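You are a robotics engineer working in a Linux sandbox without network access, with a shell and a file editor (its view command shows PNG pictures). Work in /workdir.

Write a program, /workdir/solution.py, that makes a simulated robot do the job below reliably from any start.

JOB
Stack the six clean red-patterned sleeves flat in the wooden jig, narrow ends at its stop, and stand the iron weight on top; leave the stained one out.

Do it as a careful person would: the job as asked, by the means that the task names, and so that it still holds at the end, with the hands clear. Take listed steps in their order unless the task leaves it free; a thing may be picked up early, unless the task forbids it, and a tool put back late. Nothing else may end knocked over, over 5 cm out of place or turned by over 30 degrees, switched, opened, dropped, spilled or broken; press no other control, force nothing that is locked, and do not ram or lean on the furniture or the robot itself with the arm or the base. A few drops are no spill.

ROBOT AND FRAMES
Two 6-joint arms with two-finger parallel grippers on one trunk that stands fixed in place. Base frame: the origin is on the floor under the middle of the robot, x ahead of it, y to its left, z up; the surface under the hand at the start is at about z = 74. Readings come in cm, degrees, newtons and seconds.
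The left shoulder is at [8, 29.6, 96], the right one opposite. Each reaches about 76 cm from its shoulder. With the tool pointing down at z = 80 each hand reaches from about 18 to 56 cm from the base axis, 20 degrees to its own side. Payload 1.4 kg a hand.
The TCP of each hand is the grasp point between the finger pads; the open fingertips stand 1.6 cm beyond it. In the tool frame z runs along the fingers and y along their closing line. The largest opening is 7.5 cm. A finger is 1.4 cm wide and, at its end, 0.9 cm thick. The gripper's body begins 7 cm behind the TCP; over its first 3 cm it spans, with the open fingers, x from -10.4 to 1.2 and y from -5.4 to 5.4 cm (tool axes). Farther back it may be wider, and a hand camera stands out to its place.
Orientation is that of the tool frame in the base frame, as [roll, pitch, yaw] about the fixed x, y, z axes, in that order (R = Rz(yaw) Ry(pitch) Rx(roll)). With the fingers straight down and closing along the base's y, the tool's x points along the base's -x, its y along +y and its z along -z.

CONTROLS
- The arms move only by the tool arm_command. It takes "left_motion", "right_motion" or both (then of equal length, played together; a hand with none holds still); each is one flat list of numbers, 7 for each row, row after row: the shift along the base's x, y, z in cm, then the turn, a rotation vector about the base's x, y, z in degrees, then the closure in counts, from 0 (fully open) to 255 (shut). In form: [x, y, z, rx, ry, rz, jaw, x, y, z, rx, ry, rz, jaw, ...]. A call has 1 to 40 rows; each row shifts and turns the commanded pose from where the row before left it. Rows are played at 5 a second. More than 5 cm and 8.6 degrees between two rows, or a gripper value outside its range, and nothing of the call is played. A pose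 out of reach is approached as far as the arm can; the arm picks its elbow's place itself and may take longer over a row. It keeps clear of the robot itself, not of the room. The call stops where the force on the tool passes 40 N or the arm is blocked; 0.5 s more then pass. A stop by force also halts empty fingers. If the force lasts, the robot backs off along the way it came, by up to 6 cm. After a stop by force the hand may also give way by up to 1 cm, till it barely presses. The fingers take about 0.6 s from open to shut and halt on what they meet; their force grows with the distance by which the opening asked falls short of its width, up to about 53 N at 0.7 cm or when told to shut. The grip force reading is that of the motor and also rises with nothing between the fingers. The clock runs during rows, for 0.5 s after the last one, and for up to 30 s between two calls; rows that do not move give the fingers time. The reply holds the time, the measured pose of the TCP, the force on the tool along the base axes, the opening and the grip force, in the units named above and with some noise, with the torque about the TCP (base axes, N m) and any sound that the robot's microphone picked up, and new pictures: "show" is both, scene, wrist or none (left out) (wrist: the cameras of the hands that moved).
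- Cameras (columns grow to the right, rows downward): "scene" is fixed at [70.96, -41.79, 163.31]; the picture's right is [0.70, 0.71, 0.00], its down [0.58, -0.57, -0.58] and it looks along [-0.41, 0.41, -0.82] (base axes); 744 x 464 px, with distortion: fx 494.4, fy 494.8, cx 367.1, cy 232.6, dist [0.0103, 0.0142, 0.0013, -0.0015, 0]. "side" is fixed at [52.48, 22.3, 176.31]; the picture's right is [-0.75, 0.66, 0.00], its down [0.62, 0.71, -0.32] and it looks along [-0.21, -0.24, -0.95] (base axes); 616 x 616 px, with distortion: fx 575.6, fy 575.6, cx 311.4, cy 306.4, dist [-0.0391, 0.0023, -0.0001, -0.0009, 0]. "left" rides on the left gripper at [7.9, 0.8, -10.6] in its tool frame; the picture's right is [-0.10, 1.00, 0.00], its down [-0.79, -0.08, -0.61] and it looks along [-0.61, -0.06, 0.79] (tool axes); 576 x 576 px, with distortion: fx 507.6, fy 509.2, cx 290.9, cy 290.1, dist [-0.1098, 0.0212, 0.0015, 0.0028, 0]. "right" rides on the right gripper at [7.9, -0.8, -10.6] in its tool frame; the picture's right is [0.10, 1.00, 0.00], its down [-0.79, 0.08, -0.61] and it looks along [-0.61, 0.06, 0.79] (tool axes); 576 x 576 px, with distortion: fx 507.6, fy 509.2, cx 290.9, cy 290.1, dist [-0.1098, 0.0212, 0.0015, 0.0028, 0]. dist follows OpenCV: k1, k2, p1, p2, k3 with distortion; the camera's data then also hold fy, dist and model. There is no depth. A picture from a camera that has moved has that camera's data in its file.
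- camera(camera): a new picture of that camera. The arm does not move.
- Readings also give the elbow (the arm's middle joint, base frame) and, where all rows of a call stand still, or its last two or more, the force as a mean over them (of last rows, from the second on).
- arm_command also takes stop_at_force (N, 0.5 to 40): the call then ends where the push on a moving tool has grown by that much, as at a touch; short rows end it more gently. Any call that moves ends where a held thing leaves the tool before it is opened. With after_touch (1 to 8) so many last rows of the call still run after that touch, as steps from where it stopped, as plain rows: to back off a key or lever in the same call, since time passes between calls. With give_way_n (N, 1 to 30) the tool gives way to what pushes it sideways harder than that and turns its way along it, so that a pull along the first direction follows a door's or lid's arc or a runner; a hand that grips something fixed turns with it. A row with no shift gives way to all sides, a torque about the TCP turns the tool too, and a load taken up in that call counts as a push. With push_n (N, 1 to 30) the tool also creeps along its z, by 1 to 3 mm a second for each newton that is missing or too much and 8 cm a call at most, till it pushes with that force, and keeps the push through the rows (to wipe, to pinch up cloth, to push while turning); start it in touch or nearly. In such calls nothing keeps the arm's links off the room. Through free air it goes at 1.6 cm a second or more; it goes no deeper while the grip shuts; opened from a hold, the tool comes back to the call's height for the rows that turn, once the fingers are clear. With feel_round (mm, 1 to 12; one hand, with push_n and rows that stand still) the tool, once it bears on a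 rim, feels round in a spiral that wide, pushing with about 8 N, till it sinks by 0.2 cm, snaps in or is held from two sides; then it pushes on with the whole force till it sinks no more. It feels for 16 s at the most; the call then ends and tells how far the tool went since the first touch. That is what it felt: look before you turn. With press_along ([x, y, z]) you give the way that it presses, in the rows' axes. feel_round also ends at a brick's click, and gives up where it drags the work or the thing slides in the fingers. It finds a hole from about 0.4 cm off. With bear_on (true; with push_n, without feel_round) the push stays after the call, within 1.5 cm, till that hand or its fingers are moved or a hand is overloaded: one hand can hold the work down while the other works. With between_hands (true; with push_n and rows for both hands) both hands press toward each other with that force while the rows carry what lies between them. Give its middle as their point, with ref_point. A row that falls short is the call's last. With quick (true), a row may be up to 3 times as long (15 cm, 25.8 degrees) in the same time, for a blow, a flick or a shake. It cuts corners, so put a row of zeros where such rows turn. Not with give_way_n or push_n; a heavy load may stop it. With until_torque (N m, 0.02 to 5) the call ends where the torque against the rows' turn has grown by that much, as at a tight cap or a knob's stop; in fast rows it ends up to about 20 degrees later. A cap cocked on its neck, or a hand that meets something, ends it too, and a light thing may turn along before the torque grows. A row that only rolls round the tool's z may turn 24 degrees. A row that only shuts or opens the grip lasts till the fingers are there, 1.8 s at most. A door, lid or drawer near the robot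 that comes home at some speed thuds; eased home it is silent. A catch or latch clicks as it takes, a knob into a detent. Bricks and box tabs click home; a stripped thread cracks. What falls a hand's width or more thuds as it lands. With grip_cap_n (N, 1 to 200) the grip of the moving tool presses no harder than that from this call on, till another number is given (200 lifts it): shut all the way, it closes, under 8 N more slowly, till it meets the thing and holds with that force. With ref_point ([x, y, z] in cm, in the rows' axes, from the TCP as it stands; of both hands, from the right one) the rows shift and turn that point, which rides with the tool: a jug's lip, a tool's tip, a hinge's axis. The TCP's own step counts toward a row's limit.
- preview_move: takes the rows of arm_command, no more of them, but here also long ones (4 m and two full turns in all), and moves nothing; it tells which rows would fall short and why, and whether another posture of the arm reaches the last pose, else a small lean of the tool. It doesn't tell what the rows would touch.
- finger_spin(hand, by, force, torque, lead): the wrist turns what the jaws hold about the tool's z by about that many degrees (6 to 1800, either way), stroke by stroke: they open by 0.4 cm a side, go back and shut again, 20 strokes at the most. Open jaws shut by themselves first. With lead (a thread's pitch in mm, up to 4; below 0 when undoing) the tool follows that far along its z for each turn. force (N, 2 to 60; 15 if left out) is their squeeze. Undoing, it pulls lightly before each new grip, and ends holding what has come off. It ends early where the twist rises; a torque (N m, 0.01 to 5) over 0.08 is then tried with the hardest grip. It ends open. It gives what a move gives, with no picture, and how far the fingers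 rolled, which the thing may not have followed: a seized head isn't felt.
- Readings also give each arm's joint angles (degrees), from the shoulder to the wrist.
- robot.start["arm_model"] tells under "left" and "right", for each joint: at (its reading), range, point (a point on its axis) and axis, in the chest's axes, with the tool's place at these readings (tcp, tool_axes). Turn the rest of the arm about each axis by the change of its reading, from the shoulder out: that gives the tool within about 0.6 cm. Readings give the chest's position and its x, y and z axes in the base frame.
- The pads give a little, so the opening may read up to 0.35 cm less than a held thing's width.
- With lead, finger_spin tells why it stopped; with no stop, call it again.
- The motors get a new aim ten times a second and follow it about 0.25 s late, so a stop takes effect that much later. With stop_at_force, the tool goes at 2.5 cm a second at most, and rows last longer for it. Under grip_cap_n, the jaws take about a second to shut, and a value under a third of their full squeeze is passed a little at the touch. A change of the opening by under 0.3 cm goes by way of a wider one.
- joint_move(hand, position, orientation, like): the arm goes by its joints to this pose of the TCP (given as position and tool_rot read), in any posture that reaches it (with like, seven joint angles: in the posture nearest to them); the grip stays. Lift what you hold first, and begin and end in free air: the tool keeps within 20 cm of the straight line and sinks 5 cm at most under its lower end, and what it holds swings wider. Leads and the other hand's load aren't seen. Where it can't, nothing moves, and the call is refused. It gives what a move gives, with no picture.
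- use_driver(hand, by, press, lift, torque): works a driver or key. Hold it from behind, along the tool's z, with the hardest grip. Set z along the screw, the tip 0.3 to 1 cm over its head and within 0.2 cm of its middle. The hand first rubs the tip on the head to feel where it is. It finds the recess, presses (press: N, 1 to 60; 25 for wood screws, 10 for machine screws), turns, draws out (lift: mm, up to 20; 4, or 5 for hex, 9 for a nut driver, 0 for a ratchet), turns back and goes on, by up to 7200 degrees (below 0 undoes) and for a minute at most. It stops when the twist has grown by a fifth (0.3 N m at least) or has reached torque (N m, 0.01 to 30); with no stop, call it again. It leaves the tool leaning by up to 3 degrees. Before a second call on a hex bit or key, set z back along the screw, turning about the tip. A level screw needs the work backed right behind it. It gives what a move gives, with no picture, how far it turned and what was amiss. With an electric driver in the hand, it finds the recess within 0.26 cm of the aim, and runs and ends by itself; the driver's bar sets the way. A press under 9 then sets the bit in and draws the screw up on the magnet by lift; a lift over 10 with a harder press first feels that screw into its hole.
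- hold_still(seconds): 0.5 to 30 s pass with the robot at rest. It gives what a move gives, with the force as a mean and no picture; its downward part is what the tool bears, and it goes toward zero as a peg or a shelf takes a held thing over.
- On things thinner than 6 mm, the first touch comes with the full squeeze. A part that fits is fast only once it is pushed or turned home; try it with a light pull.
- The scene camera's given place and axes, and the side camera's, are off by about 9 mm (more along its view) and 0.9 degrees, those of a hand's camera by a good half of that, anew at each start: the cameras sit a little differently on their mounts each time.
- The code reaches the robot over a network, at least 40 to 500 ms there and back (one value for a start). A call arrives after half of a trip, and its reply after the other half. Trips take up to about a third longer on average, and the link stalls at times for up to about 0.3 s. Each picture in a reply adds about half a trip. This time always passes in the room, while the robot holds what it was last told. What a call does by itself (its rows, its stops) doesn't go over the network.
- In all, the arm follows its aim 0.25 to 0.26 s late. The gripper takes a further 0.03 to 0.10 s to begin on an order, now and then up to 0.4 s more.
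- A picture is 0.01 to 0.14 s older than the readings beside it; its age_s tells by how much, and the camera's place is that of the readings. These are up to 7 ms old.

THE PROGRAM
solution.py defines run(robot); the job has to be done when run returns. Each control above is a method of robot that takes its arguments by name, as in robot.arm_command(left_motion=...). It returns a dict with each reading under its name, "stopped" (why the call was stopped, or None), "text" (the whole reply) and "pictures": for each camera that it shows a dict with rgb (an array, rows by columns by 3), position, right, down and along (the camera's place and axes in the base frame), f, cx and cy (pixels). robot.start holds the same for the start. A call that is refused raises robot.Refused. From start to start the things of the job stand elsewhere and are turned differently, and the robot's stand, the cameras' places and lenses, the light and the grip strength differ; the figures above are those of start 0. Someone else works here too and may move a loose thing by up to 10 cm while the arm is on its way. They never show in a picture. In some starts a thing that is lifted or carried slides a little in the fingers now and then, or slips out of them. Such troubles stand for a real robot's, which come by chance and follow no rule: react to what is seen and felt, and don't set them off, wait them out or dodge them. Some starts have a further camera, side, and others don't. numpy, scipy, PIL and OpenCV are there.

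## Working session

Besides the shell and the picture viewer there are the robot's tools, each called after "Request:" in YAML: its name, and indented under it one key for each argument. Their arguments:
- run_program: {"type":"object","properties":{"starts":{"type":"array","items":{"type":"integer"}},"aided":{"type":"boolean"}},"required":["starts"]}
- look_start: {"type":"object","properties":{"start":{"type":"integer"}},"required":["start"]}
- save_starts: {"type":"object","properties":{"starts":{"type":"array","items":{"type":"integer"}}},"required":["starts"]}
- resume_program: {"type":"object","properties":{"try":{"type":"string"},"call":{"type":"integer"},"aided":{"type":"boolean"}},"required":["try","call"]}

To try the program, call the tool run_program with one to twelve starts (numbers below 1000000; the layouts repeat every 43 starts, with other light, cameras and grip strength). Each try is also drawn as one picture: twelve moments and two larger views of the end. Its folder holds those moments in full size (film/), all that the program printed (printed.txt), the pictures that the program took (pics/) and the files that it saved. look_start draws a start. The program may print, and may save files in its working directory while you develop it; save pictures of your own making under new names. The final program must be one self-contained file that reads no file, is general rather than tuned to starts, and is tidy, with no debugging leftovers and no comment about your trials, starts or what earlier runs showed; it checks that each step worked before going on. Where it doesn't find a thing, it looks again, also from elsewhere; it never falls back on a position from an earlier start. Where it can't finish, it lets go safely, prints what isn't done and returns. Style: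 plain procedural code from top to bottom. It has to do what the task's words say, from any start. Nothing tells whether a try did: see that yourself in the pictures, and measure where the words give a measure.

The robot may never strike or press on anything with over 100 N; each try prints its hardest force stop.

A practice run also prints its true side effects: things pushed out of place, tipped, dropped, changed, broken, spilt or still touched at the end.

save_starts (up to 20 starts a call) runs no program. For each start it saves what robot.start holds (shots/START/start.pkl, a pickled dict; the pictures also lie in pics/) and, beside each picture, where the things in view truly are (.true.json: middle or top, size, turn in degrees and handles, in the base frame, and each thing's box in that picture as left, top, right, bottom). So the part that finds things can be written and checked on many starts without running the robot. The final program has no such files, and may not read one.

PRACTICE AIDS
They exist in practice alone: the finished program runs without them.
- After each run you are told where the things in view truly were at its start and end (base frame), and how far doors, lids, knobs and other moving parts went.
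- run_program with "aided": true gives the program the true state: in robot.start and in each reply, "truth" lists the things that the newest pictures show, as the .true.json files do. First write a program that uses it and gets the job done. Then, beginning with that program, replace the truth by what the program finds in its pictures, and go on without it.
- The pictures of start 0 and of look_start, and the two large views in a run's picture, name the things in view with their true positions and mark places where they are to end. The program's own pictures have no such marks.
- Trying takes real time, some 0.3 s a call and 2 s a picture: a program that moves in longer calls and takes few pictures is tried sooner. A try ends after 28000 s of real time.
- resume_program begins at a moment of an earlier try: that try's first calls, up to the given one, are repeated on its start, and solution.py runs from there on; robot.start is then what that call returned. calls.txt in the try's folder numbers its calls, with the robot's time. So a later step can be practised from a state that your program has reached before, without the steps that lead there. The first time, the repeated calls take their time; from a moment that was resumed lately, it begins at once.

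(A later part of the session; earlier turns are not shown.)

```bash
cd /workdir; cat dev/p3.py
```

```text
# ---------------------------------------------------------------- looking

def things(job, without=None, margin=1.0):
    """The fixtures and the paper that may hide them; the sleeves on the rails are drawn larger by the margin."""
    parts = fixtures(job["jig"]) + [sleeve(pose, DECK, margin) for k, pose in job["row"].items() if k != without]
    return parts + [solid(job["jig"], (0, 30), (-4, -8.3), (4, 8.3), DECK, DECK + 0.2, PAPER)] * (job["stacked"] > 0)


def fixed_edges(job):
    return range(len(fixtures(job["jig"])))


def new_job(jig):
    """The jig, and where on the rails beside it to look for the sleeves, the topmost first."""
    return {"jig": jig, "row": {k: absolute(jig, (0.2, y, 0)) for k, y in enumerate(ROW)}, "stacked": 0, "doubt": 8}


def survey(view):
    """Where the scene camera sees the jig with the row of sleeves."""
    jig = np.array([28.0, -17.0, 0.0])
    for grids, gap in (([span(18, 1), span(25, 1), span(12, 4)], 3), ([span(1, 0.25), span(1, 0.25), span(3, 0.5)], 1.5)):
        solids = things(new_job(jig), margin=0)
        jig = search(view, outline(view, solids, range(len(solids)), 1.5), jig, grids, gap)
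    return jig


def find_camera(view, arm, job, share):
    """The change of the hand's believed pose that fits the view to the fixtures; None if they aren't recognised."""
    solids, centre, best = things(job, margin=0), np.r_[arm["place"][:2], 0], (0, None)
    edges = outline(view, solids, range(len(solids)), 0.8)
    tries = [(centre, 0.5), (search(view, edges, centre, [span(1.5, 0.3), span(1.5, 0.3), [0]], 7), 0.7)] * arm["located"]
    for seen, doubt in tries + [(None, 1.5)]:
        if seen is None:
            seen = search(view, edges, centre, [span(5, 0.5), span(5, 0.5), span(4, 4)], 12)
        first = np.r_[(centre - seen)[:2], 0, 0, 0, -seen[2]]
        ranges = [reach for reach in (30, 18, 10, 6, 4) if reach < 40 * doubt]
        change, _, count, shares = fit(shifted(view, arm["place"], first), arm["place"] + first[:3], (doubt, 3 * doubt), ranges, things(job), fixed_edges(job))
        note('   cam', first[[0, 1, 5]], change, count, round(shares[0], 2))  #D
        change = np.r_[first[:3] + change[:3], rotvec(spin(change[3:]) @ spin(first[3:]))]
        likely = np.linalg.norm(arm["place"] + change[:3] - forward(arm, arm["motors"])[0]) < job["doubt"]
        if likely and count > 1.1 * best[0] and count >= 40 and shares[0] > share:
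            best = count, change
            if shares[0] > 0.85:
                break
    return best[1]


def look(arm, job, share=0.65):
    """Correct the arm's bias by its camera's picture. Returns the corrected view, or None."""
    view = hand_view(arm)
    dump(arm, job)  #D
    change = find_camera(view, arm, job, share)
    if change is None:
        snap('nolook')  #D
        return None
    view = shifted(view, arm["place"], change)
    correct(arm, change)
    arm["located"] = True
    return view


def look_at_jig(arm, job, x=7, pitch=0, heights=(9, 13, 17)):
    """Rise clear of the robot's body, and look along the jig from above this x."""
    for height in heights:
        place, axes = tip_at(job["jig"], (x, -3, height), (40, pitch, -14))
        risen = arm["place"] + [0, 0, max(0, place[2] - arm["place"][2])], arm["axes"]
        view = look(arm, job) if move(arm, [risen, (place, axes)], 7.5, rest=2, show="wrist") else None
        if view is not None:
            return view
    raise Unfinished("the jig is not recognised")


def find_jig(right):
    """Find the jig from above, then place it where the right arm's readings have it."""
    seen = survey(new_view(right["robot"].start["pictures"]["scene"]))
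    look_at_jig(right, new_job(seen), heights=(13, 17, 21))
    shift = np.r_[(forward(right, right["motors"])[0] - right["place"])[:2], 0]
    correct(right, np.r_[shift, 0, 0, 0])
    job = dict(new_job(seen + shift), doubt=3.5, scene_shift=shift)
    move(right, [tip_at(job["jig"], (15, -7.5, 5), (61, RAKE, EDGE_YAW))], 2, rest=2, show="wrist")
    look(right, job)
    job["bias at jig"] = right["bias"]
    return job


def find_sleeve(arm, job, k):
    """Look for sleeve k where it was last known, then from higher up and farther around. Notes its pose; returns the view."""
    middle = absolute(job["row"][k], (14, 0, 0))
    for height, grids, gap in ((9, (span(2.5, 0.25), span(3, 0.25), span(12, 1)), 6), (14, (span(6, 0.5), span(8, 0.5), span(32, 2)), 9),
                               (19, (span(10, 0.5), span(14, 0.5), span(45, 3)), 9)):
        if arm["name"] == "right":
            spot = tip_at(middle * [1, 1, 0], (-5, -8 - (height - 9) / 2, height), (44, 0, -14))
        else:
            spot = tip_at(np.r_[middle[0], middle[1] - 1, min(bearing(arm, middle), -15)], (-9, 0, height + 1), (0, 0, 0))
        move(arm, [spot], 7.5, rest=2, show="wrist")
        view = look(arm, job) or hand_view(arm)
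        solids = things(job, without=k)
        edges = outline(view, solids + [sleeve(job["row"][k], DECK + 0.03)], [len(solids)], 0.7)
        pose = absolute(search(view, edges, middle, grids, gap), (-14, 0, 0))
        change, pose, count, shares = fit(view, arm["place"], (0.3, 0.9), (10, 6, 4, 4), solids, fixed_edges(job), pose)
        note('   sleeve', k, relative(job["jig"], pose), change, count, np.round(shares, 2), 'blot', blot(view, pose)); snap('sleeve%d' % k)  #D
        if min(shares) > 0.65:
            view = shifted(view, arm["place"], change)
            correct(arm, change)
            job["row"][k] = pose
            return view
    raise Unfinished("sleeve %d of the row is not found" % (k + 1))


# ---------------------------------------------------------------- sleeves

def drag(arm, start, goal, point, level, press):
    """Put the shut fingertips on a point of a sleeve at about this level, press, and slide it from one flat pose to another.

    The hand is turned to keep its camera off the robot's body, and presses less deep near the shoulder, where the arm is stiffer."""
    way = outof(goal, point) - outof(start, point)
    midway = outof(start, point) + way / 2
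    inward = 1 if arm["name"] == "right" else -1
    heading = inward * max(inward * bearing(arm, midway), 55 * ramp(midway[0], 36.5, 27)) - start[2]
    press *= min(1, np.linalg.norm(from_shoulder(arm, midway)) / 33)
    for lean in range(8, 48, 8):
        tilt = (0, -lean, heading)
        x, y, z = np.add(point, [0, 0, level]) + turn(z=heading) @ turn(y=-lean) @ [0.2, 0, 0]
        if all(reaches(arm, tip_at(pose, (x, y, z + 4), tilt)) for pose in (start, goal)):
            break
    note('   drag', relative(start, goal), point, tilt)  #D
    move(arm, [tip_at(start, (x, y, z + 5), tilt)], 0, rest=0)
    arrive(arm, tip_at(start, (x, y, z + 1.5), tilt), 0.5)
    z = touch(arm, start, (x, y, z - 1.1), tilt)
    ahead, length = -press * give(arm, way), np.linalg.norm(way)
    x, y = tip_of(arm, start)[:2]
    for share in (1, 1, 1, 1) if length < 4 else (0.2, 0.6, 1, 1):
        place, axes = tip_at(start + share * (goal - start), (x, y, z), tilt)
        sliding = move(arm, [(place + ahead, axes)], step=1.2, free=False) and tip_of(arm, start)[2] > z - 0.6
        short = (place - arm["place"]) * [1, 1, 0]
        note('     short', short, arm['force'])  #D
        if not sliding or share == 1 and np.linalg.norm(short) < 0.25 + 0.07 * length:
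            break
        ahead += 0.7 * short
    move(arm, [(arm["place"] + [0, 0, 4], axes)], step=2, rest=0)


def slide(left, job, k, y):
    """Slide sleeve k along the rails in short legs, until it lies square and this far from the jig.

    It may swivel under the fingertips, so they press on the rail from which that would straighten it.
    They also work it a little toward the robot, away from what stands beyond its wide end."""
    jig, slack = job["jig"], 1
    for _ in range(10):
        find_sleeve(left, job, k)
        start = relative(jig, job["row"][k])
        middle, yaw = outof(start, (14, 0, 0))[1], start[2]
        rest = abs(y - middle)
        if rest < 1.3 * slack and abs(yaw) < 6 * slack:
            withdraw(left)
            return
        slack += 0.3 * (rest < 4)
        way = np.copysign(max(rest / (rest // 10 + 1), abs(yaw) / 4 - 2.5), y - middle)
        inward = np.clip(start[0] + 0.8, -0.5, 0.7)
        rail = (RAILS[2] if -30 < np.sign(way) * yaw < -8 else RAILS[1]) + inward / 2
        crossing = start[1] + (rail - start[0]) * np.tan(np.radians(yaw))
        point = into(start, (rail, crossing + np.copysign(1.5, way), 0))
        goal = absolute(jig, (rail - inward - point[0], middle + way, 0))
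        drag(left, job["row"][k], goal, point, 0, 1.2)
        job["row"][k] = goal
        truth(left["robot"], 'dragged', 8, 70)  #D
    raise Unfinished("sleeve %d of the row does not slide" % (k + 1))


def scoop_site(job, k):
    """Where the near edge of sleeve k crosses between the middle rails, and the yaw of a finger pad along that edge."""
    x, y, yaw = relative(job["jig"], absolute(job["row"][k], (15.5, -5.3, 0)))
    return absolute(job["jig"], (np.clip(x, 14.0, 15.4), y, 0)), EDGE_YAW + yaw


def scoop(arm, job, k, clearance):
    """Skim the lower finger over the table and under the edge of sleeve k, turn it flatter, shut and lift.

    Returns how far from its narrow end the sleeve is held, or None."""
    site, yaw = scoop_site(job, k)
    upright, flat = (30, RAKE, yaw), (52, RAKE, yaw)
    held(arm, job, 'before')  #D
    move(arm, [tip_at(site, p, upright, SCOOP_GAP) for p in ((-0.5, -1.2, 4.5), (0, -0.7, 1.6))], SCOOP_GAP, step=2)
    table = touch(arm, site, (0, -0.7, -1.4), upright, SCOOP_GAP)
    for y, z in ((-1.2, 0.28), (-0.4, 0.13), (0.4, 0.03), (1.5, 0)):
        move(arm, [tip_at(site, (0, y, table + clearance + z), upright, SCOOP_GAP)], step=0.5, free=y < 1)
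        note('   slid', tip_of(arm, site, SCOOP_GAP) - [0, 0, table])  #D
    grip = tip_of(arm, job["row"][k], SCOOP_GAP)[0]
    move(arm, [tip_at(site, (0, 2.1, table + 1.0), flat, SCOOP_GAP)], step=1.2, rest=0)
    move(arm, [], 0, rest=4)
    note('   shut', round(grip, 2), tip_of(arm, job["row"][k]), arm["gap"])  #D
    job["row"][k] = job["row"][k] + [0, 1, 0]
    move(arm, [tip_at(site, p, flat) for p in ((0, 2.5, 4), (0, 0, 10))], step=2, rest=0)
    return grip if arm["gap"] > HELD else None


def bring(arm, job, k, grip):
    """Carry sleeve k to above the jig. If it slips out before that, note where it must have fallen and return False."""
    believe(arm, job["bias at jig"])
    here, above = tip_of(arm, job["jig"]), np.array([grip + 4, 0.5, 13])
    count = int(here[1] / 10) + 1
    for share in np.arange(1, count + 1) / count:
        move(arm, [tip_at(job["jig"], here + share * (above - here), (52 + 20 * share, RAKE, EDGE_YAW + 1.7))], step=2.5, rest=0)
        x, y, _ = tip_of(arm, job["jig"])
        if arm["gap"] <= HELD and y > 4:
            job["row"][k] = absolute(job["jig"], (x - grip, y + 6, 0))
            return False
    del job["row"][k]
    return True


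def lay(arm, job, grip):
    """Bring the held sleeve down between the fences, a little back where they are wider apart, and slide it up to the stop."""
    way = [(4, -3, 8.5, 72), (2.5, -5, 5.5, 67), (1.0, -4.0, 3.4, 63), (-0.4, -3.4, 2.5, 61), (-0.4, -6.8, 2.5, 61), (-0.4, -7.5, 5, 61)]
    way = [tip_at(job["jig"], (grip + x, y, z), (tilt, RAKE, EDGE_YAW + 1.7)) for x, y, z, tilt in way]
    move(arm, way[:3], step=1.5)
    move(arm, way[3:4], step=0.8)
    held(arm, job, 'low %.2f' % arm['gap'])  #D
    move(arm, [], 2, rest=3)
    move(arm, way[4:], step=1.2, rest=2, show="wrist")
    job["stacked"] += 1
    if look(arm, job, 0.9) is not None:
        job["bias at jig"] = arm["bias"]
    truth(arm["robot"], 'laid', -99, 9)  #D


def paper_share(view, job, x, y, z):
    """The share of paper along lines of points in the jig's frame."""
    points = outof(job["jig"], np.stack(np.broadcast_arrays(x, y, z), -1))
    seen = shows(view, points)
    note('     seen', seen.sum(-1).ravel())  #D
    return (sample(view["maps"][PAPER], project(view, points)) * seen).sum(-1) / np.maximum(seen.sum(-1), 6)


def stack_faults(view, job):
    """How much of each fence's top is under paper, by side and end, and how far the paper stands out at the wide end."""
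    x = np.linspace(*FENCES.T, 16, axis=1)
    covered = paper_share(view, job, x, np.reshape([-1, 1], (2, 1, 1)) * (3.85 + 0.12 * x), FENCE_TOP)
    lines = np.broadcast_arrays(np.arange(24, 34, 0.1), span(4, 1)[:, None], DECK + 0.04 * job["stacked"] + 0.15)
    ends = 24 + 0.1 * (sample(view["maps"][PAPER], project(view, outof(job["jig"], np.dstack(lines)))) > 0.5).sum(1)
    note('   faults', covered.ravel(), ends - 26.75)  #D
    return covered, np.median(ends) - 26.75


def on_stop(right, job):
    """Whether a narrow end has ridden up onto the stop."""
    share = paper_share(look_at_jig(right, job, 3, 22, (10, 13, 17)), job, -0.3, span(2.7, 0.3), FENCE_TOP)
    note('   on stop', share); snap('stop')  #D
    return share > 0.3


def tuck(arm, job, side, x, beyond):
    """Through the gap between the fences, push a sleeve's edge inward until it is this far beyond its place."""
    jig, tilt, edge = job["jig"], (0, -8, 0), 2.8 + 0.12 * x + 1.0 - beyond
    move(arm, [tip_at(jig, (15, side * 9, z), tilt) for z in (6, 1)], 0)
    deck = touch(arm, jig, (15, side * 9, -1.8), tilt) + DECK - TOP
    move(arm, [tip_at(jig, p, tilt) for p in ((15, side * 9, deck + 1), (x, side * 8.5, deck + 0.6))], step=1)
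    for y in (edge + 1.2, edge):
        move(arm, [tip_at(jig, (x, side * y, deck + 0.5), tilt)], step=0.6)
    held(arm, job, 'tucked')  #D
    move(arm, [tip_at(jig, (x, side * (edge + 1.5), deck + z), tilt) for z in (1, 6)], step=2, rest=0)


def settle(right, job):
    """Check that the top sleeve lies flat between the fences and at the stop, and nudge it until it does."""
    jig, level, tucks, drags = job["jig"], 0.1 * job["stacked"], 0, 0
    for _ in range(7):
        covered, gap = stack_faults(look_at_jig(right, job), job)
        snap('check')  #D
        if covered.max() > 0.3 + 0.05 * tucks:
            side, end = np.unravel_index(covered.argmax(), covered.shape)
            tuck(right, job, (-1, 1)[side], (12.3, 15.3)[end], 0.3 + 0.3 * tucks)
            tucks += 1
        elif gap > 0.55 + 0.15 * drags:
            drag(right, absolute(jig, (gap, 0, 0)), absolute(jig, (-0.1 - 0.15 * drags, 0, 0)), (7, 0, 0), level, 0.5)
            drags += 1
        elif on_stop(right, job):
            drag(right, jig, absolute(jig, (1.4, 0, 0)), (12, 0, 0), level, 0.5)
        else:
            return
        truth(right["robot"], 'nudged', -99, 9)  #D
    raise Unfinished("a sleeve does not lie flat at the stop")


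def make_room(right, job):
    move(right, [tip_at(job["jig"], (8, -14, 14), (40, 0, -14))], 7.5, rest=0)


def awkward(right, job, k):
    """Whether sleeve k lies too far off, too much askew, or too near the jig or the stained sleeve to be scooped."""
    _, y, yaw = relative(job["jig"], absolute(job["row"][k], (14, 0, 0)))
    site, edge_yaw = scoop_site(job, k)
    far = y > 47 or y > STATION + 2.5 and not reaches(right, tip_at(site, (0, 2, -0.5), (30, RAKE, edge_yaw), SCOOP_GAP), 3.5)
    return far or abs(yaw) > 15 or y < (PARKING + 11.5 if min(job["row"]) < k else PARKING - 1.5)


def stack_sleeve(right, left, job, k):
    """Take sleeve k to the jig, unless it is stained."""
    for attempt, clearance in enumerate((0.17, 0.1, 0.2, 0.05, 0.25, 0.12, 0.17, 0.1)):
        if attempt == 3 or awkward(right, job, k):
            make_room(right, job)
            slide(left, job, k, min(STATION, ROW[k]))
        if blot(find_sleeve(right, job, k), job["row"][k]) > 3.5:
            return
        grip = None if awkward(right, job, k) else scoop(right, job, k, clearance)
        if grip is not None and bring(right, job, k, grip):
            lay(right, job, grip)
            settle(right, job)
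            return
    raise Unfinished("sleeve %d of the row could not be picked up" % (k + 1))


def stack_sleeves(right, left, job):
    """Stack the clean sleeves from the top of the row down. The stained one is slid off those under it, and back afterward."""
    left["home"] = np.array([32, job["jig"][1] + 54, 101]), DOWN
    withdraw(left)
    for k in range(len(ROW)):
        note('SLEEVE', k)  #D
        stack_sleeve(right, left, job, k)
        if k in job["row"] and k < len(ROW) - 1:
            make_room(right, job)
            slide(left, job, k, PARKING)
    make_room(right, job)
    for k in job["row"]:
        slide(left, job, k, ROW[k])
```

```bash
cd /workdir; cat dev/p4.py; cat dev/dbg.py; cat dev/sum.sh dev/brief.sh dev/show.sh dev/build.sh
```

```text
# ---------------------------------------------------------------- weight

def camera_clear(job, place, axes):
    camera = place + axes @ [7.9, 0, -10.6]
    gaps = [np.hypot(max(0, -cv2.pointPolygonTest(part["corners"][:, :2].astype(np.float32), tuple(camera[:2]), True)), max(0, camera[2] - part["high"]))
            for part in things(job, margin=0)]
    return min(gaps + [camera[2] - TOP]) > 2.8 and (camera[0] > 22 or camera[2] > 90)


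def stance(arm, job, foot, lean, spare):
    """Tool axes with this lean in which the arm can hold the standing weight with its camera clear of everything, or None."""
    knob = foot + KNOB
    for swing in (0, 12, -12, 24, -24, 36, -36, 50, -50):
        axes = turn(z=bearing(arm, knob) + swing) @ turn(y=-lean) @ DOWN
        if all(camera_clear(job, knob - back * axes[:, 2], axes) for back in (0, 2, 4)) and reaches(arm, (knob + [0, 0, 2], axes), spare):
            return axes
    return None


def plan_weight(arms, job, foot, goal):
    """The arm that can carry the weight most upright, and its tool axes for taking it and for setting it down."""
    for spare, lean, arm in itertools.product((3, 2, 1, 0), (15, 25, 33, 40, 45, 50, 54, 57), arms):
        taking, setting = stance(arm, job, foot, lean, spare), stance(arm, job, goal, lean, spare)
        if taking is not None and setting is not None:
            note('   plan', arm['name'], lean, spare, foot, np.degrees(np.arctan2([taking[1, 2], setting[1, 2]], [taking[0, 2], setting[0, 2]])))  #D
            return arm, taking, setting
    raise Unfinished("the weight is out of reach")


def weight_in(view, job, goal):
    """Where the view shows the weight's foot, on the table or on the stack, and how well it matches."""
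    foot, match = spot_weight(view, outof(job["jig"], (34, 12, TOP)), (28, 45))
    x, y, _ = into(job["jig"], foot)
    if x < 27 and abs(y) < 8:
        foot, match = spot_weight(view, (foot[0], foot[1], goal[2]), (3, 3), 0.3)
    note('   scene weight', foot, match, into(job['jig'], foot)); wsnap(view, foot)  #D
    return foot, match


def find_weight(arms, job, goal, thorough):
    """Look for the weight with the scene camera, and in doubt also with the right hand's, turned to each side above the jig."""
    for arm in arms:
        withdraw(arm)
    view = new_view(arms[0]["robot"].camera(camera="scene")["pictures"]["scene"])
    found = [weight_in(dict(view, place=view["place"] + job["scene_shift"]), job, goal)]
    wtruth(arms[0]['robot'], job)  #D
    if thorough or found[0][1] < 0.65:
        for heading in (-12, 10, 32, 54):
            move(arms[0], [tip_at(job["jig"], (20, -4, 18), (0, -22, heading))], 7.5, rest=2, show="wrist")
            found.append(weight_in(hand_view(arms[0]), job, goal))
        withdraw(arms[0])
    foot, match = max(found, key=lambda sighting: sighting[1])
    if match < 0.5:
        raise Unfinished("the weight is not found")
    return foot


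def see_weight(arm, foot, axes, back, room):
    """Look from this far back at the weight. Returns its foot, if it shows within this room of where it is expected."""
    move(arm, [(foot + KNOB - back * axes[:, 2], axes)], step=2, rest=2, show="wrist")
    view = hand_view(arm)
    dump(arm, {'knob': foot + KNOB})  #D
    rough, match = spot_weight(view, foot, (room, room))
    knob, share = fit_weight(view, rough)
    note('   knob', rough - foot, round(match, 2), knob - KNOB - foot, round(share, 2)); wsnap(view, knob - KNOB)  #D
    near = (np.abs(knob - KNOB - foot) < (room + 1, room + 1, 4)).all()
    return knob - KNOB if near and match > 0.25 and share > 0.7 else None


def grip_knob(arm, knob, axes):
    """Shut the fingers on the knob. Tells whether they hold it."""
    move(arm, [(knob - 1.5 * axes[:, 2], axes)], step=1.2)
    arrive(arm, (knob, axes), 0.35, step=0.8)
    move(arm, [], 0, rest=5)
    wtruth(arm['robot'], None, arm)  #D
    return 2 < arm["gap"] < 3.3


def carry(arm, job, knob, axes):
    """Bring the held knob just above this place, low and if possible through the jig's open end. Tells whether it is still held.

    The first lift only takes up the load, and shows by how much the arm sags under it."""
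    place, taking = arm["place"], arm["axes"]
    gate = outof(job["jig"], (32, 0, knob[2] + 3.5)), taking
    by_gate = into(job["jig"], place)[0] > 28 and reaches(arm, gate)
    legs = [([(place + [0, 0, 7], taking)], 1.2), ([(place + [0, 0, 5.5], taking)] + [gate] * int(by_gate) + [(knob + [0, 0, 4], axes)], 1.6)]
    for poses, step in legs + [([(knob + [0, 0, height], axes)], 0.8) for height in (2.5, 1.2)]:
        if arm["gap"] > 1:
            move(arm, poses, step=step)
            wtruth(arm['robot'], None, arm)  #D
    return arm["gap"] > 1


def set_down(arm):
    """Sink by the shoulder alone until the load stands, so that no other joint shoves it sideways."""
    q = arm["motors"] + arm["bias"]
    sink = np.array([0, 0.3 / -forward(arm, q)[2][2, 1], 0, 0, 0, 0])
    for k in range(2, 50):
        pose = forward(arm, q + k * sink)[:2]
        move(arm, [pose], free=False)
        if arm["place"][2] > pose[0][2] + 0.5:
            break
    wtruth(arm['robot'], None, arm)  #D


def let_go(arm):
    """Stop aiming above the load, open and back off."""
    arm["lead"] = np.array([-PLAY, PLAY])
    move(arm, [(arm["place"], arm["axes"])], free=False)
    move(arm, [], 6, rest=4)
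    place, axes = arm["place"], arm["axes"]
    move(arm, [(place - 1.5 * axes[:, 2] + [0, 0, 1.5], axes), (place - 4 * axes[:, 2] + [0, 0, 5], axes)], step=1.2)


def place_weight(arms, job):
    """Move the weight until the scene camera shows it standing on the middle of the stack."""
    goal = outof(job["jig"], (13.8, 0, DECK + 0.1 * job["stacked"] + 0.2))
    missed = 0
    for attempt in range(10):
        rough = find_weight(arms, job, goal, missed > 1)
        if np.linalg.norm(rough - goal) < 1.7 + 0.2 * attempt:
            return
        arm, taking, setting = plan_weight(arms, job, rough, goal)
        move(arm, [(goal + KNOB - 7 * setting[:, 2] + [0, 0, 2], setting)], 7.5, rest=2, show="wrist")
        look(arm, job)
        snap('goal')  #D
        move(arm, [(rough + KNOB - 10 * taking[:, 2] + [0, 0, 4], taking)], rest=0)
        foot = see_weight(arm, rough, taking, 10, 9)
        if foot is not None:
            arm, taking, setting = plan_weight([arm], job, np.r_[foot[:2], rough[2]], goal)
            foot = see_weight(arm, foot, taking, 3.5, 2)
        missed = missed + 1 if foot is None else 0
        if missed:
            continue
        hold = KNOB + [0, 0, 0.7 * taking[2, 2] ** 2]
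        if grip_knob(arm, foot + hold, taking) and carry(arm, job, goal + hold + outward(arm, goal), setting):
            set_down(arm)
        let_go(arm)
    raise Unfinished("the weight does not stand on the middle of the stack")


# ---------------------------------------------------------------- the job

def clear_away(arm):
    if arm["opening"] == 0 and arm["gap"] > HELD:
        set_down(arm)
        let_go(arm)
    withdraw(arm)


def run(robot):
    right, left = new_arm(robot, "right"), new_arm(robot, "left")
    undone = "stacking the clean sleeves and standing the weight on them"
    try:
        job = find_jig(right)
        stack_sleeves(right, left, job)
        undone = "standing the weight on the stack"
        place_weight((right, left), job)
    except (Unfinished, robot.Refused) as reason:
        print("Not done: %s, because %s." % (undone, reason))
    for arm in (right, left):
        try:
            clear_away(arm)
        except (Unfinished, robot.Refused) as reason:
            print("Not done: taking the %s hand clear, because %s." % (arm["name"], reason))
    truth(robot, 'end')  #D
np.set_printoptions(precision=2, suppress=True, linewidth=190)  #D
LAST, COUNT = [None], [0]  #D
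def note(*a): print(*a, file=open('log.txt', 'a'), flush=True)  #D
def keep(view, edges, found): LAST[0] = view, edges, found  #D
DEBUG.append(keep)  #D
def snap(tag, marks=()):  #D
    view, edges, found = LAST[0]; im = view['lens']['rgb'][..., ::-1].copy(); vis = shows(view, edges['points'])  #D
    for k, (u, v) in enumerate(project(view, edges['points'])):  #D
        if vis[k]: cv2.circle(im, (int(u * 8), int(v * 8)), 12, (255, 0, 0) if found[k] else (0, 0, 255), -1, cv2.LINE_AA, 3)  #D
    for u, v in project(view, np.reshape(marks, (-1, 3))): cv2.circle(im, (int(u), int(v)), 2, (255, 0, 255), -1)  #D
    COUNT[0] += 1; cv2.imwrite('v%02d_%s.jpg' % (COUNT[0], tag), im)  #D
TRUE = {}  #D
def truth(robot, tag='', lo=-99, hi=99):  #D
    if 'truth' not in robot.start: return  #D
    def poses(rep):  #D
        out = []  #D
        for t in {tuple(t['centre']): t for t in rep['truth'] if 'sleeve' in t['name']}.values():  #D
            c = np.array(t['corners']); k = int(np.argmin([np.linalg.norm(c[i] - c[(i + 1) % 4]) for i in range(4)]))  #D
            a, b = (c[k] + c[(k + 1) % 4]) / 2, (c[(k + 2) % 4] + c[(k + 3) % 4]) / 2  #D
            out.append((np.r_[a[:2], np.degrees(np.arctan2(*(b - a)[1::-1]))], t['top_z'], t['name'][0]))  #D
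        return sorted(out, key=lambda o: o[0][1])  #D
    if 'J' not in TRUE: TRUE['J'] = poses(robot.start)[0][0] * [1, 1, 0] + [0.15, -16.5, 0]  #D
    rep = robot.camera(camera='side' if 'side' in robot.start['pictures'] else 'scene')  #D
    note('     TRUE', tag, *['%s%s z%.1f' % (n if n == 's' else '', relative(TRUE['J'], p).round(1), z - 75) for p, z, n in poses(rep) if lo < p[1] - TRUE['J'][1] < hi])  #D
DUMPS = [0]  #D
def dump(arm, job):  #D
    import pickle; DUMPS[0] += 1  #D
    a = {k: v for k, v in arm.items() if k != 'robot'}; a['reply'] = {'pictures': {k: dict(v) for k, v in a['reply'].get('pictures', {}).items()}}  #D
    pickle.dump((a, job), open('d%02d.pkl' % DUMPS[0], 'wb')); note('   dump', DUMPS[0])  #D
def held(arm, job, tag, near=None):  #D
    robot = arm['robot']  #D
    if 'truth' not in robot.start: return  #D
    if 'J' not in TRUE: truth(robot)  #D
    rep = robot.camera(camera='side' if 'side' in robot.start['pictures'] else 'scene')  #D
    tip = tip_of(arm, job['jig']); ts = [t for t in rep['truth'] if 'sleeve' in t['name']]  #D
    t = min(ts, key=lambda t: np.linalg.norm((into(TRUE['J'], t['centre']) - [0, 0, 75] - tip - [-1, 4, 0]) * [1, 1, 3]))  #D
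    c = into(TRUE['J'], t['corners']) - [0, 0, 75]  #D
    note('     HELD', tag, 'tip', tip.round(1), 'NF', c[0].round(1), 'NN', c[1].round(1), 'WN', c[2].round(1), 'WF', c[3].round(1), 'C', (into(TRUE['J'], t['centre']) - [0, 0, 75]).round(1))  #D
def wtruth(robot, job, arm=None):  #D
    if 'truth' not in robot.start: return  #D
    if 'J' not in TRUE: truth(robot)  #D
    rep = robot.camera(camera='scene')  #D
    for t in rep['truth']:  #D
        if 'weight' in t['name']: note('     WEIGHT', np.array(t['centre']), 'jig', into(TRUE['J'], t['centre']), {k: v for k, v in t.items() if 'tilt' in k or 'top' in k}, '' if arm is None else ('tcp-knob', arm['place'] - t['centre'] - [0, 0, 1.4])); break  #D
def wsnap(view, foot):  #D
    im = view['lens']['rgb'][..., ::-1].copy()  #D
    for r, lo, hi in WEIGHT:  #D
        for z in (lo, hi):  #D
            for u, v in project(view, foot + ring(r, z)): cv2.circle(im, (int(u), int(v)), 1, (255, 0, 255), -1)  #D
    COUNT[0] += 1; cv2.imwrite('v%02d_weight.jpg' % COUNT[0], np.hstack([im, cv2.cvtColor((255 * view['maps'][DARK] * view['free']).astype(np.uint8), cv2.COLOR_GRAY2BGR)]))  #D
for r in "$@"; do echo "== $r"; sh /workdir/dev/show.sh $r 200 | awk '/^SLEEVE/{printf "\nS%s:", $2} /^ drag/{printf " D"} /^ shut/{printf " shut%s", $NF} /^ faults/{printf " chk"} /on stop/{printf " stop%.2f", $3} /tucked/{printf " TUCK"} /RESYNC/{printf " RESYNC"} /stopped/{printf " STOPPED"} /scene weight/{printf "\nW:"} /^ knob/{printf " knob"} /nolook/{printf " nolook"}  END{print ""}'; sh /workdir/dev/show.sh $r 220 | grep "TRUE end"; cat /workdir/runs/$r*/printed.txt | head -5; done
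sh /workdir/dev/show.sh $1 190 | grep -vE " cam |slid|touch|HELD before| seen|sleeve [0-9]" | awk '/short/{printf "%s", substr($0,7); s=1; next} {if(s)print ""; s=0; print}' | cut -c1-${2:-200}
# usage: show.sh run [width]
grep -v "dump\|^  mv.*gap [0-9.]* $" /workdir/runs/$1*/log.txt -h | sed 's/  */ /g; s/np.float64//g; s/, .foot_top_z.*}//' | cut -c1-${2:-200}
cd /workdir/dev; cat p1.py dbg.py p2.py p3.py ${1:-p4.py} > ../solution.py; python3 -c "import ast;ast.parse(open('/workdir/solution.py').read())"
```

```bash
cd /workdir; cat dev/p1.py
```

```text
import itertools

import cv2
import numpy as np
from scipy.ndimage import gaussian_filter1d, map_coordinates
from scipy.optimize import least_squares
from scipy.spatial.transform import Rotation

# Lengths are in cm and angles in degrees. A flat pose is (x, y, yaw).
DEBUG, TILT = [], []  #D
TABLE, WOOD, PAPER, DARK = range(4)
TOP = 74.0
DECK = TOP + 1.0
FENCE_TOP = DECK + 2.1
FENCES = np.array([(2.2, 9.8), (18.6, 26.2)])
RAILS = (4.0, 11.0, 18.0, 24.4)
WEIGHT = [(3.1, 0, 1.6), (0.7, 1.6, 3.0), (1.3, 3.0, 4.6)]  # radius, bottom and top of its disc, neck and knob
KNOB = np.array([0, 0, 3.7])
ROW = 16.5 + 7 * np.arange(7)  # from the jig along the rails: the overlapping sleeves, the topmost first
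PARKING, STATION = 16.0, 30.5  # likewise: places for the stained sleeve, and for those beyond the right arm's reach
DOWN = np.diag([-1.0, 1.0, -1.0])
RAKE, EDGE_YAW = -15, -7  # the fingers' slant in the plane of their pads, and the direction of a sleeve's near edge
SCOOP_GAP, HELD = 3.4, 0.06


# ---------------------------------------------------------------- geometry

def turn(x=0.0, y=0.0, z=0.0):
    return Rotation.from_euler("xyz", [x, y, z], degrees=True).as_matrix()


def spin(vector):
    return Rotation.from_rotvec(vector, degrees=True).as_matrix()


def rotvec(axes):
    return Rotation.from_matrix(axes).as_rotvec(degrees=True)


def unit(v):
    return v / np.maximum(np.linalg.norm(v, axis=-1, keepdims=True), 1e-9)


def ramp(value, low, high):
    return np.clip((value - low) / (high - low), 0, 1)


def span(half, step):
    return np.arange(-round(half / step), round(half / step) + 1) * step


def outof(pose, points):
    """Points given in a flat pose's frame, in the frame around it."""
    return np.asarray(points, float) @ turn(z=pose[2]).T + [pose[0], pose[1], 0]


def into(pose, points):
    return (np.asarray(points, float) - [pose[0], pose[1], 0]) @ turn(z=pose[2])


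def relative(frame, pose):
    """A flat pose as seen from another."""
    return np.r_[into(frame, [pose[0], pose[1], 0])[:2], pose[2] - frame[2]]


def absolute(frame, pose):
    return np.r_[outof(frame, [pose[0], pose[1], 0])[:2], pose[2] + frame[2]]


def solid(pose, x, right, left, low, high, kind):
    """A prism between two x, with the y of its right and left sides at each of them."""
    corners = [(x[0], right[0], 0), (x[1], right[1], 0), (x[1], left[1], 0), (x[0], left[0], 0)]
    return {"corners": outof(pose, corners), "low": low, "high": high, "kind": kind}


def fixtures(jig):
    """The jig's board, stop and four fences, then the rails; the origin is the middle of the stop's inner face."""
    parts = [solid(jig, (-1.1, 28.2), (-5.25, -8.0), (5.25, 8.0), TOP, DECK, WOOD),
             solid(jig, (-0.9, 0), (-3, -3), (3, 3), DECK, FENCE_TOP, WOOD)]
    for x in FENCES:
        inner = 3.45 + 0.12 * x
        parts += [solid(jig, x, inner, inner + 0.9, DECK, FENCE_TOP, WOOD), solid(jig, x, -inner - 0.9, -inner, DECK, FENCE_TOP, WOOD)]
    return parts + [solid(jig, (x - 0.72, x + 0.72), (9.55, 9.55), (65.6, 65.6), TOP, DECK - 0.1, WOOD) for x in RAILS]


def sleeve(pose, height=DECK, margin=0.0):
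    """A sleeve; its origin is the middle of its narrow end."""
    half = np.array([3.15, 6.95]) + margin
    return solid(pose, (-0.25 - margin, 27.0 + margin), -half, half, height - 0.02, height, PAPER)


def first_hit(origin, rays, solids):
    """For each ray the index of the solid that it meets first, or -1."""
    nearest, index = np.full(len(rays), np.inf), np.full(len(rays), -1)
    for k, part in enumerate(solids):
        corners = part["corners"]
        normals = np.vstack([np.cross(np.roll(corners, -1, 0) - corners, [0, 0, 1]), [0, 0, 1], [0, 0, -1]])
        room = np.r_[(normals[:4] * corners).sum(1), part["high"], -part["low"]] - normals @ origin
        rate = rays @ normals.T + 1e-12
        enter = np.where(rate < 0, room / rate, 0).max(1)
        hit = (enter < np.where(rate > 0, room / rate, np.inf).min(1)) & (enter < nearest)
        nearest[hit], index[hit] = enter[hit], k
    return index


# ---------------------------------------------------------------- pictures

def materials(rgb):
    """How much each pixel looks like table, wood, paper or dark metal, with the table as the reference colour."""
    smooth = cv2.GaussianBlur(rgb.astype(np.float32), (0, 0), 0.8)
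    level = np.log(smooth + 4)
    spots = cv2.blur(level, (9, 9))[::4, ::4].reshape(-1, 3)
    greenness = spots @ [-0.7, 1, -0.3]
    r, g, b = np.moveaxis(level - np.median(spots[greenness > np.percentile(greenness, 92)], 0), 2, 0)
    table = ramp(r - g, 0.26, 0.1) * ramp(b - g, 0.25, 0.15) * ramp(smooth[..., 0], 235, 205)
    wood = np.maximum(ramp(r - g, 0.15, 0.4), ramp(smooth[..., 0], 240, 250)) * ramp(b - g, 0.02, -0.1)
    rest = (1 - table) * (1 - wood)
    paper = rest * ramp(r, 0.2, 0.7)
    return np.array([table, wood, paper, np.maximum(rest - paper, ramp(g, -0.65, -1.0))], np.float32)


def project(view, points):
    lens = view["lens"]
    c = (points - view["place"]) @ view["axes"]
    x, y = (np.clip(c[..., k] / np.maximum(c[..., 2], 0.5), -1.5, 1.5) for k in (0, 1))
    k1, k2, p1, p2, k3 = lens.get("dist", np.zeros(5))
    r = x * x + y * y
    gain = 1 + r * (k1 + r * (k2 + r * k3))
    u = x * gain + 2 * p1 * x * y + p2 * (r + 2 * x * x)
    v = y * gain + 2 * p2 * x * y + p1 * (r + 2 * y * y)
    return np.stack([lens["cx"] + lens["f"] * u, lens["cy"] + lens.get("fy", lens["f"]) * v], -1)


def new_view(picture):
    """A picture with its camera's pose, its materials, and the two maps that step up at wood and at paper."""
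    maps = materials(picture["rgb"])
    return {"lens": picture, "maps": maps, "steps": {WOOD: (1 + maps[WOOD] - maps[TABLE]) / 2, PAPER: maps[PAPER]},
            "free": np.pad(np.ones(np.array(maps[0].shape) - 8, np.uint8), 4), "place": np.array(picture["position"], float),
            "axes": np.array([picture["right"], picture["down"], picture["along"]], float).T}


def mask_fingers(view, tcp, axes, gap):
    sections = [(0.8, -0.8, 1.8, 0.5), (1.0, -2.8, -1.0, 1.0), (1.3, -5, -3.4, 1.7), (1.3, -9, -7.0, 3.4)]
    for side, k in itertools.product((-1, 1), range(3)):
        corners = [(x, side * (gap / 2 + y), z) for front, back, z, thick in sections[k:k + 2] for x, y in ((front, -0.12), (front, thick), (back, -0.12))]
        cv2.fillConvexPoly(view["free"], cv2.convexHull(project(view, np.array(corners) @ axes.T + tcp).astype(np.int32)), 0)
    view["free"][int(project(view, axes @ [1.3, 0, -6.4] + tcp)[1]):] = 0


def sample(image, uv):
    return map_coordinates(image, [uv[..., 1], uv[..., 0]], order=1, mode="nearest", output=float)


def shows(view, points):
    return sample(view["free"], project(view, points)) > 0.9


def sample_steps(steps, kinds, uv):
    values = np.zeros(uv.shape[:-1])
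    for kind, image in steps.items():
        values[kinds == kind] = sample(image, uv[kinds == kind])
    return values


def outline(view, solids, wanted, spacing=0.33):
    """Points on the wanted solids' edges where two materials should meet, with normals toward the paper or the wood."""
    points, tangents, owners = [], [], []
    for k in wanted:
        part = solids[k]
        for a, b in zip(part["corners"], np.roll(part["corners"], -1, 0)):
            count = int(np.linalg.norm(b - a) / spacing) + 1
            for z in [part["high"]] + [part["low"]] * (part["kind"] == WOOD):
                points += list(a + np.outer((np.arange(count) + 0.5) / count, b - a) + [0, 0, z])
                tangents += [b - a] * count
                owners += [k] * count
    points, owners = np.array(points), np.array(owners)
    rays = unit(points - view["place"])
    across = unit(np.cross(rays, tangents))
    hits = np.array([first_hit(view["place"], rays + side * 0.002 * across, solids) for side in (-1, 1)])
    before, after = np.array([part["kind"] for part in solids] + [TABLE])[hits]
    keep = (before != after) & (hits == owners).any(0) & (rays @ view["axes"][:, 2] > 0.55)
    normals = unit(project(view, points + 0.02 * across) - project(view, points)) * np.sign(after - before)[:, None]
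    return {"points": points[keep], "normals": normals[keep], "kinds": np.maximum(before, after)[keep], "owners": owners[keep]}


def search(view, edges, pose, grids, gap):
    """The flat pose on a grid around this one at which the edges agree best with the view."""
    steps = {kind: cv2.GaussianBlur(image, (0, 0), gap / 2) for kind, image in view["steps"].items()}
    local, offset, best = into(pose, edges["points"]), gap * edges["normals"][:, None], (-np.inf, pose)
    for dy, dyaw in itertools.product(*grids[1:]):
        tries = pose + np.array([(dx, dy, dyaw) for dx in grids[0]])
        uv = project(view, outof((0, tries[0, 1], tries[0, 2]), local)[:, None] + tries * [1, 0, 0])
        rise = sample_steps(steps, edges["kinds"], uv + offset) - sample_steps(steps, edges["kinds"], uv - offset)
        score = (rise * np.abs(rise) * sample(view["free"], uv)).sum(0)
        if score.max() > best[0]:
            best = score.max(), tries[score.argmax()]
    return best[1]


def nearest_edges(view, edges, uv, reach):
    """How far along its normal each edge shows in the view, and how clearly."""
    blur = 1.5 + reach / 10
    margin = int(3 * blur)
    offsets = np.arange(-reach - margin, reach + margin + 1)
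    line = uv[:, None] + offsets[:, None] * edges["normals"][:, None]
    rise = 2.5 * blur * gaussian_filter1d(sample_steps(view["steps"], edges["kinds"], line), blur, order=1) * sample(view["free"], line)
    offsets, rise = offsets[margin:-margin], rise[:, margin:-margin]
    k = np.clip((rise * (1 - 0.3 * (offsets / reach) ** 2)).argmax(1), 1, len(offsets) - 2)
    a, b, c = (rise[np.arange(len(k)), k + j] for j in (-1, 0, 1))
    return offsets[k] + 0.5 * np.clip((a - c) / np.minimum(a - 2 * b + c, -1e-6), -1, 1), b


def shifted(view, pivot, change):
    rotation = spin(change[3:6])
    return dict(view, place=rotation @ (view["place"] - pivot) + pivot + change[:3], axes=rotation @ view["axes"])


def fit(view, pivot, doubt, reaches, solids, wanted, pose=None):
    """Fit the view's camera, and with a pose also the sleeve that lies there, to the edges in the picture.

    The camera shifts and turns about the pivot within about doubt (cm, degrees). Returns that change, the sleeve's pose,
    the number of edge points found on the solids, and the share found of those on the solids and of those on the sleeve."""
    x, sigma = np.zeros(9), np.r_[np.repeat(doubt, 3), 1.0, 1.0, 3.0]
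    start = np.zeros(3) if pose is None else pose
    extra = [] if pose is None else [len(solids)]
    for reach in reaches:
        now = shifted(view, pivot, x)
        edges = outline(now, solids + [sleeve(start + x[6:], DECK + 0.03)][:len(extra)], list(wanted) + extra)
        uv = project(now, edges["points"])
        offset, clear = nearest_edges(now, edges, uv, reach)
        own, local, weight = edges["owners"] == len(solids), into(start + x[6:], edges["points"]), 1.0 * (clear > 0.4)

        def misses(x):
            points = np.where(own[:, None], outof(start + x[6:], local), edges["points"])
            return weight * (((project(shifted(view, pivot, x), points) - uv) * edges["normals"]).sum(1) - offset)

        def costs(x, scale=0.25 * reach + 0.5):
            miss = misses(x) / scale
            return np.r_[scale * np.sign(miss) * np.sqrt(np.log1p(miss ** 2)), 1.5 * x / sigma]

        x = least_squares(costs, x, max_nfev=10).x
    found, expected = (weight > 0) & (np.abs(misses(x)) < 2.5), shows(now, edges["points"])
    shares = [(found & part).sum() / max((expected & part).sum(), 12) for part in (~own, own)]
    if DEBUG: DEBUG[0](shifted(view, pivot, x), edges, found)  #D
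    return x[:6], start + x[6:], (found & ~own).sum(), shares


def find_mount(picture, tcp, axes, gap):
    """Place and axes of a hand's camera in the tool frame, corrected by where the fingertips show."""
    view = new_view(picture)
    dark = -np.log(cv2.GaussianBlur(picture["rgb"].astype(np.float32), (0, 0), 0.8).max(2) + 10)
    view["steps"] = {DARK: -np.exp(-dark)}
    chain = np.array([(-0.55, 0.06, 1.36), (0.6, 0.06, 1.5), (0.6, 0.37, 1.5), (0.6, 0.68, -0.35)]) + [0, gap / 2, 0]
    along = np.concatenate([k + (np.arange(n) + 0.5) / n for k, n in enumerate((8, 5, 8))])
    side = np.repeat([-1, 1], len(along))[:, None]

    def pixels(shift, ahead=0.0):
        points = np.tile(np.transpose([np.interp(along + ahead, range(4), c) for c in chain.T]), (2, 1))
        return project(view, (points * np.where([0, 1, 0], side, 1) - shift) @ axes.T + tcp)

    uv = pixels(np.zeros(3))
    edges = {"normals": unit(pixels(np.zeros(3), 0.02) - uv)[:, ::-1] * [-1, 1] * side, "kinds": np.full(len(uv), DARK)}
    tries = np.array(list(itertools.product(span(56, 2), repeat=2)))
    for finger in np.split(np.arange(len(uv)), 2):
        inner, outer = (sample(dark, uv[finger] + tries[:, None] + s * edges["normals"][finger]) for s in (2.5, -2.5))
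        uv[finger] += tries[(np.clip(inner - outer, -0.5, 0.5).mean(1) - 0.5 * inner.std(1)).argmax()]
    shift = least_squares(lambda s: (pixels(s) - uv).ravel(), np.zeros(3)).x
    for reach in (5, 3):
        uv = pixels(shift)
        offset, _ = nearest_edges(view, edges, uv, reach)
        shift = least_squares(lambda s: ((pixels(s) - uv) * edges["normals"]).sum(1) - offset, shift, loss="soft_l1", f_scale=0.5).x
    return axes.T @ (view["place"] - tcp) + shift, axes.T @ view["axes"]


def blot(view, pose):
    """The area of solid brown that the view shows on a sleeve."""
    x, y = np.meshgrid(np.arange(1, 26, 0.25), span(6, 0.25))
    points = outof(pose, np.dstack([x, y, np.full_like(x, DECK)]))
    brown = (sample(view["maps"][WOOD], project(view, points)) > 0.5) & shows(view, points) & (np.abs(y) < 2 + 0.12 * x)
    return cv2.erode(brown.astype(np.uint8), np.ones((5, 5))).sum() / 16


def ring(radius, height, count=24):
    angles = np.arange(count) * 2 * np.pi / count
    return np.stack([radius * np.cos(angles), radius * np.sin(angles), np.full(count, height)], 1)


def spot_weight(view, around, room, step=0.7):
    """The foot of the weight, searched within this room of a point at the same height, and how well it matches (0 to 1)."""
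    feet = np.add(around, [(x, y, 0) for x in span(room[0], step) for y in span(room[1], step)])
    inside, outside = np.vstack([ring(2.5, 1.6, 12), ring(1.3, 1.6, 6), ring(0.6, 4.6, 3)]), ring(4.3, 0.8, 16)
    score = np.zeros(len(feet))
    for points, wanted in ((inside, view["maps"][DARK]), (outside, 1 - view["maps"][DARK])):
        uv = project(view, feet[:, None] + points)
        seen = sample(view["free"], uv)
        score += (sample(wanted, uv) * seen).sum(1) / np.maximum(seen.sum(1), 0.7 * len(points))
    return feet[score.argmax()], score.max() - 1


def fit_weight(view, foot):
    """Shift the weight, upright or leaning on something, until its silhouette covers the iron in the view.

    Returns its knob, and the share of the silhouette that is iron."""
    gain = (2 * view["maps"][DARK] - 1) * view["free"]

    def covered(middle, axes):
        mask = np.zeros(gain.shape, np.uint8)
        for radius, low, high in WEIGHT:
            uv = project(view, middle + (np.vstack([ring(radius, low), ring(radius, high)]) - KNOB / 3) @ axes.T)
            cv2.fillConvexPoly(mask, cv2.convexHull(np.round(16 * uv).astype(np.int32)), 1, shift=4)
        return gain[mask > 0]

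    sight, best = unit(foot - view["place"]), (-np.inf, None, 0)
    steps = np.array([view["axes"][:, 0], np.cross(sight, view["axes"][:, 0]), 2 * sight])
    for tilt in [np.zeros(3), *ring(28, 0, 12)]:
        middle, axes = foot + KNOB / 3, spin(tilt)
        for size, step in itertools.product((0.4, 0.4, 0.4, 0.4, 0.2, 0.2, 0.2, 0.1, 0.1, 0.05), steps):
            middle = max((middle + s * size * step for s in (0, -1, 1)), key=lambda middle: covered(middle, axes).sum())
        pixels = covered(middle, axes)
        if DEBUG: TILT.append((pixels.sum(), tilt, middle))  #D
        score = pixels.sum() * (0.975 if tilt.any() else 1)
        if score > best[0]:
            best = score, middle + axes @ KNOB * 2 / 3, (pixels > 0).sum() / (len(pixels) + 1)
    return best[1:]
```

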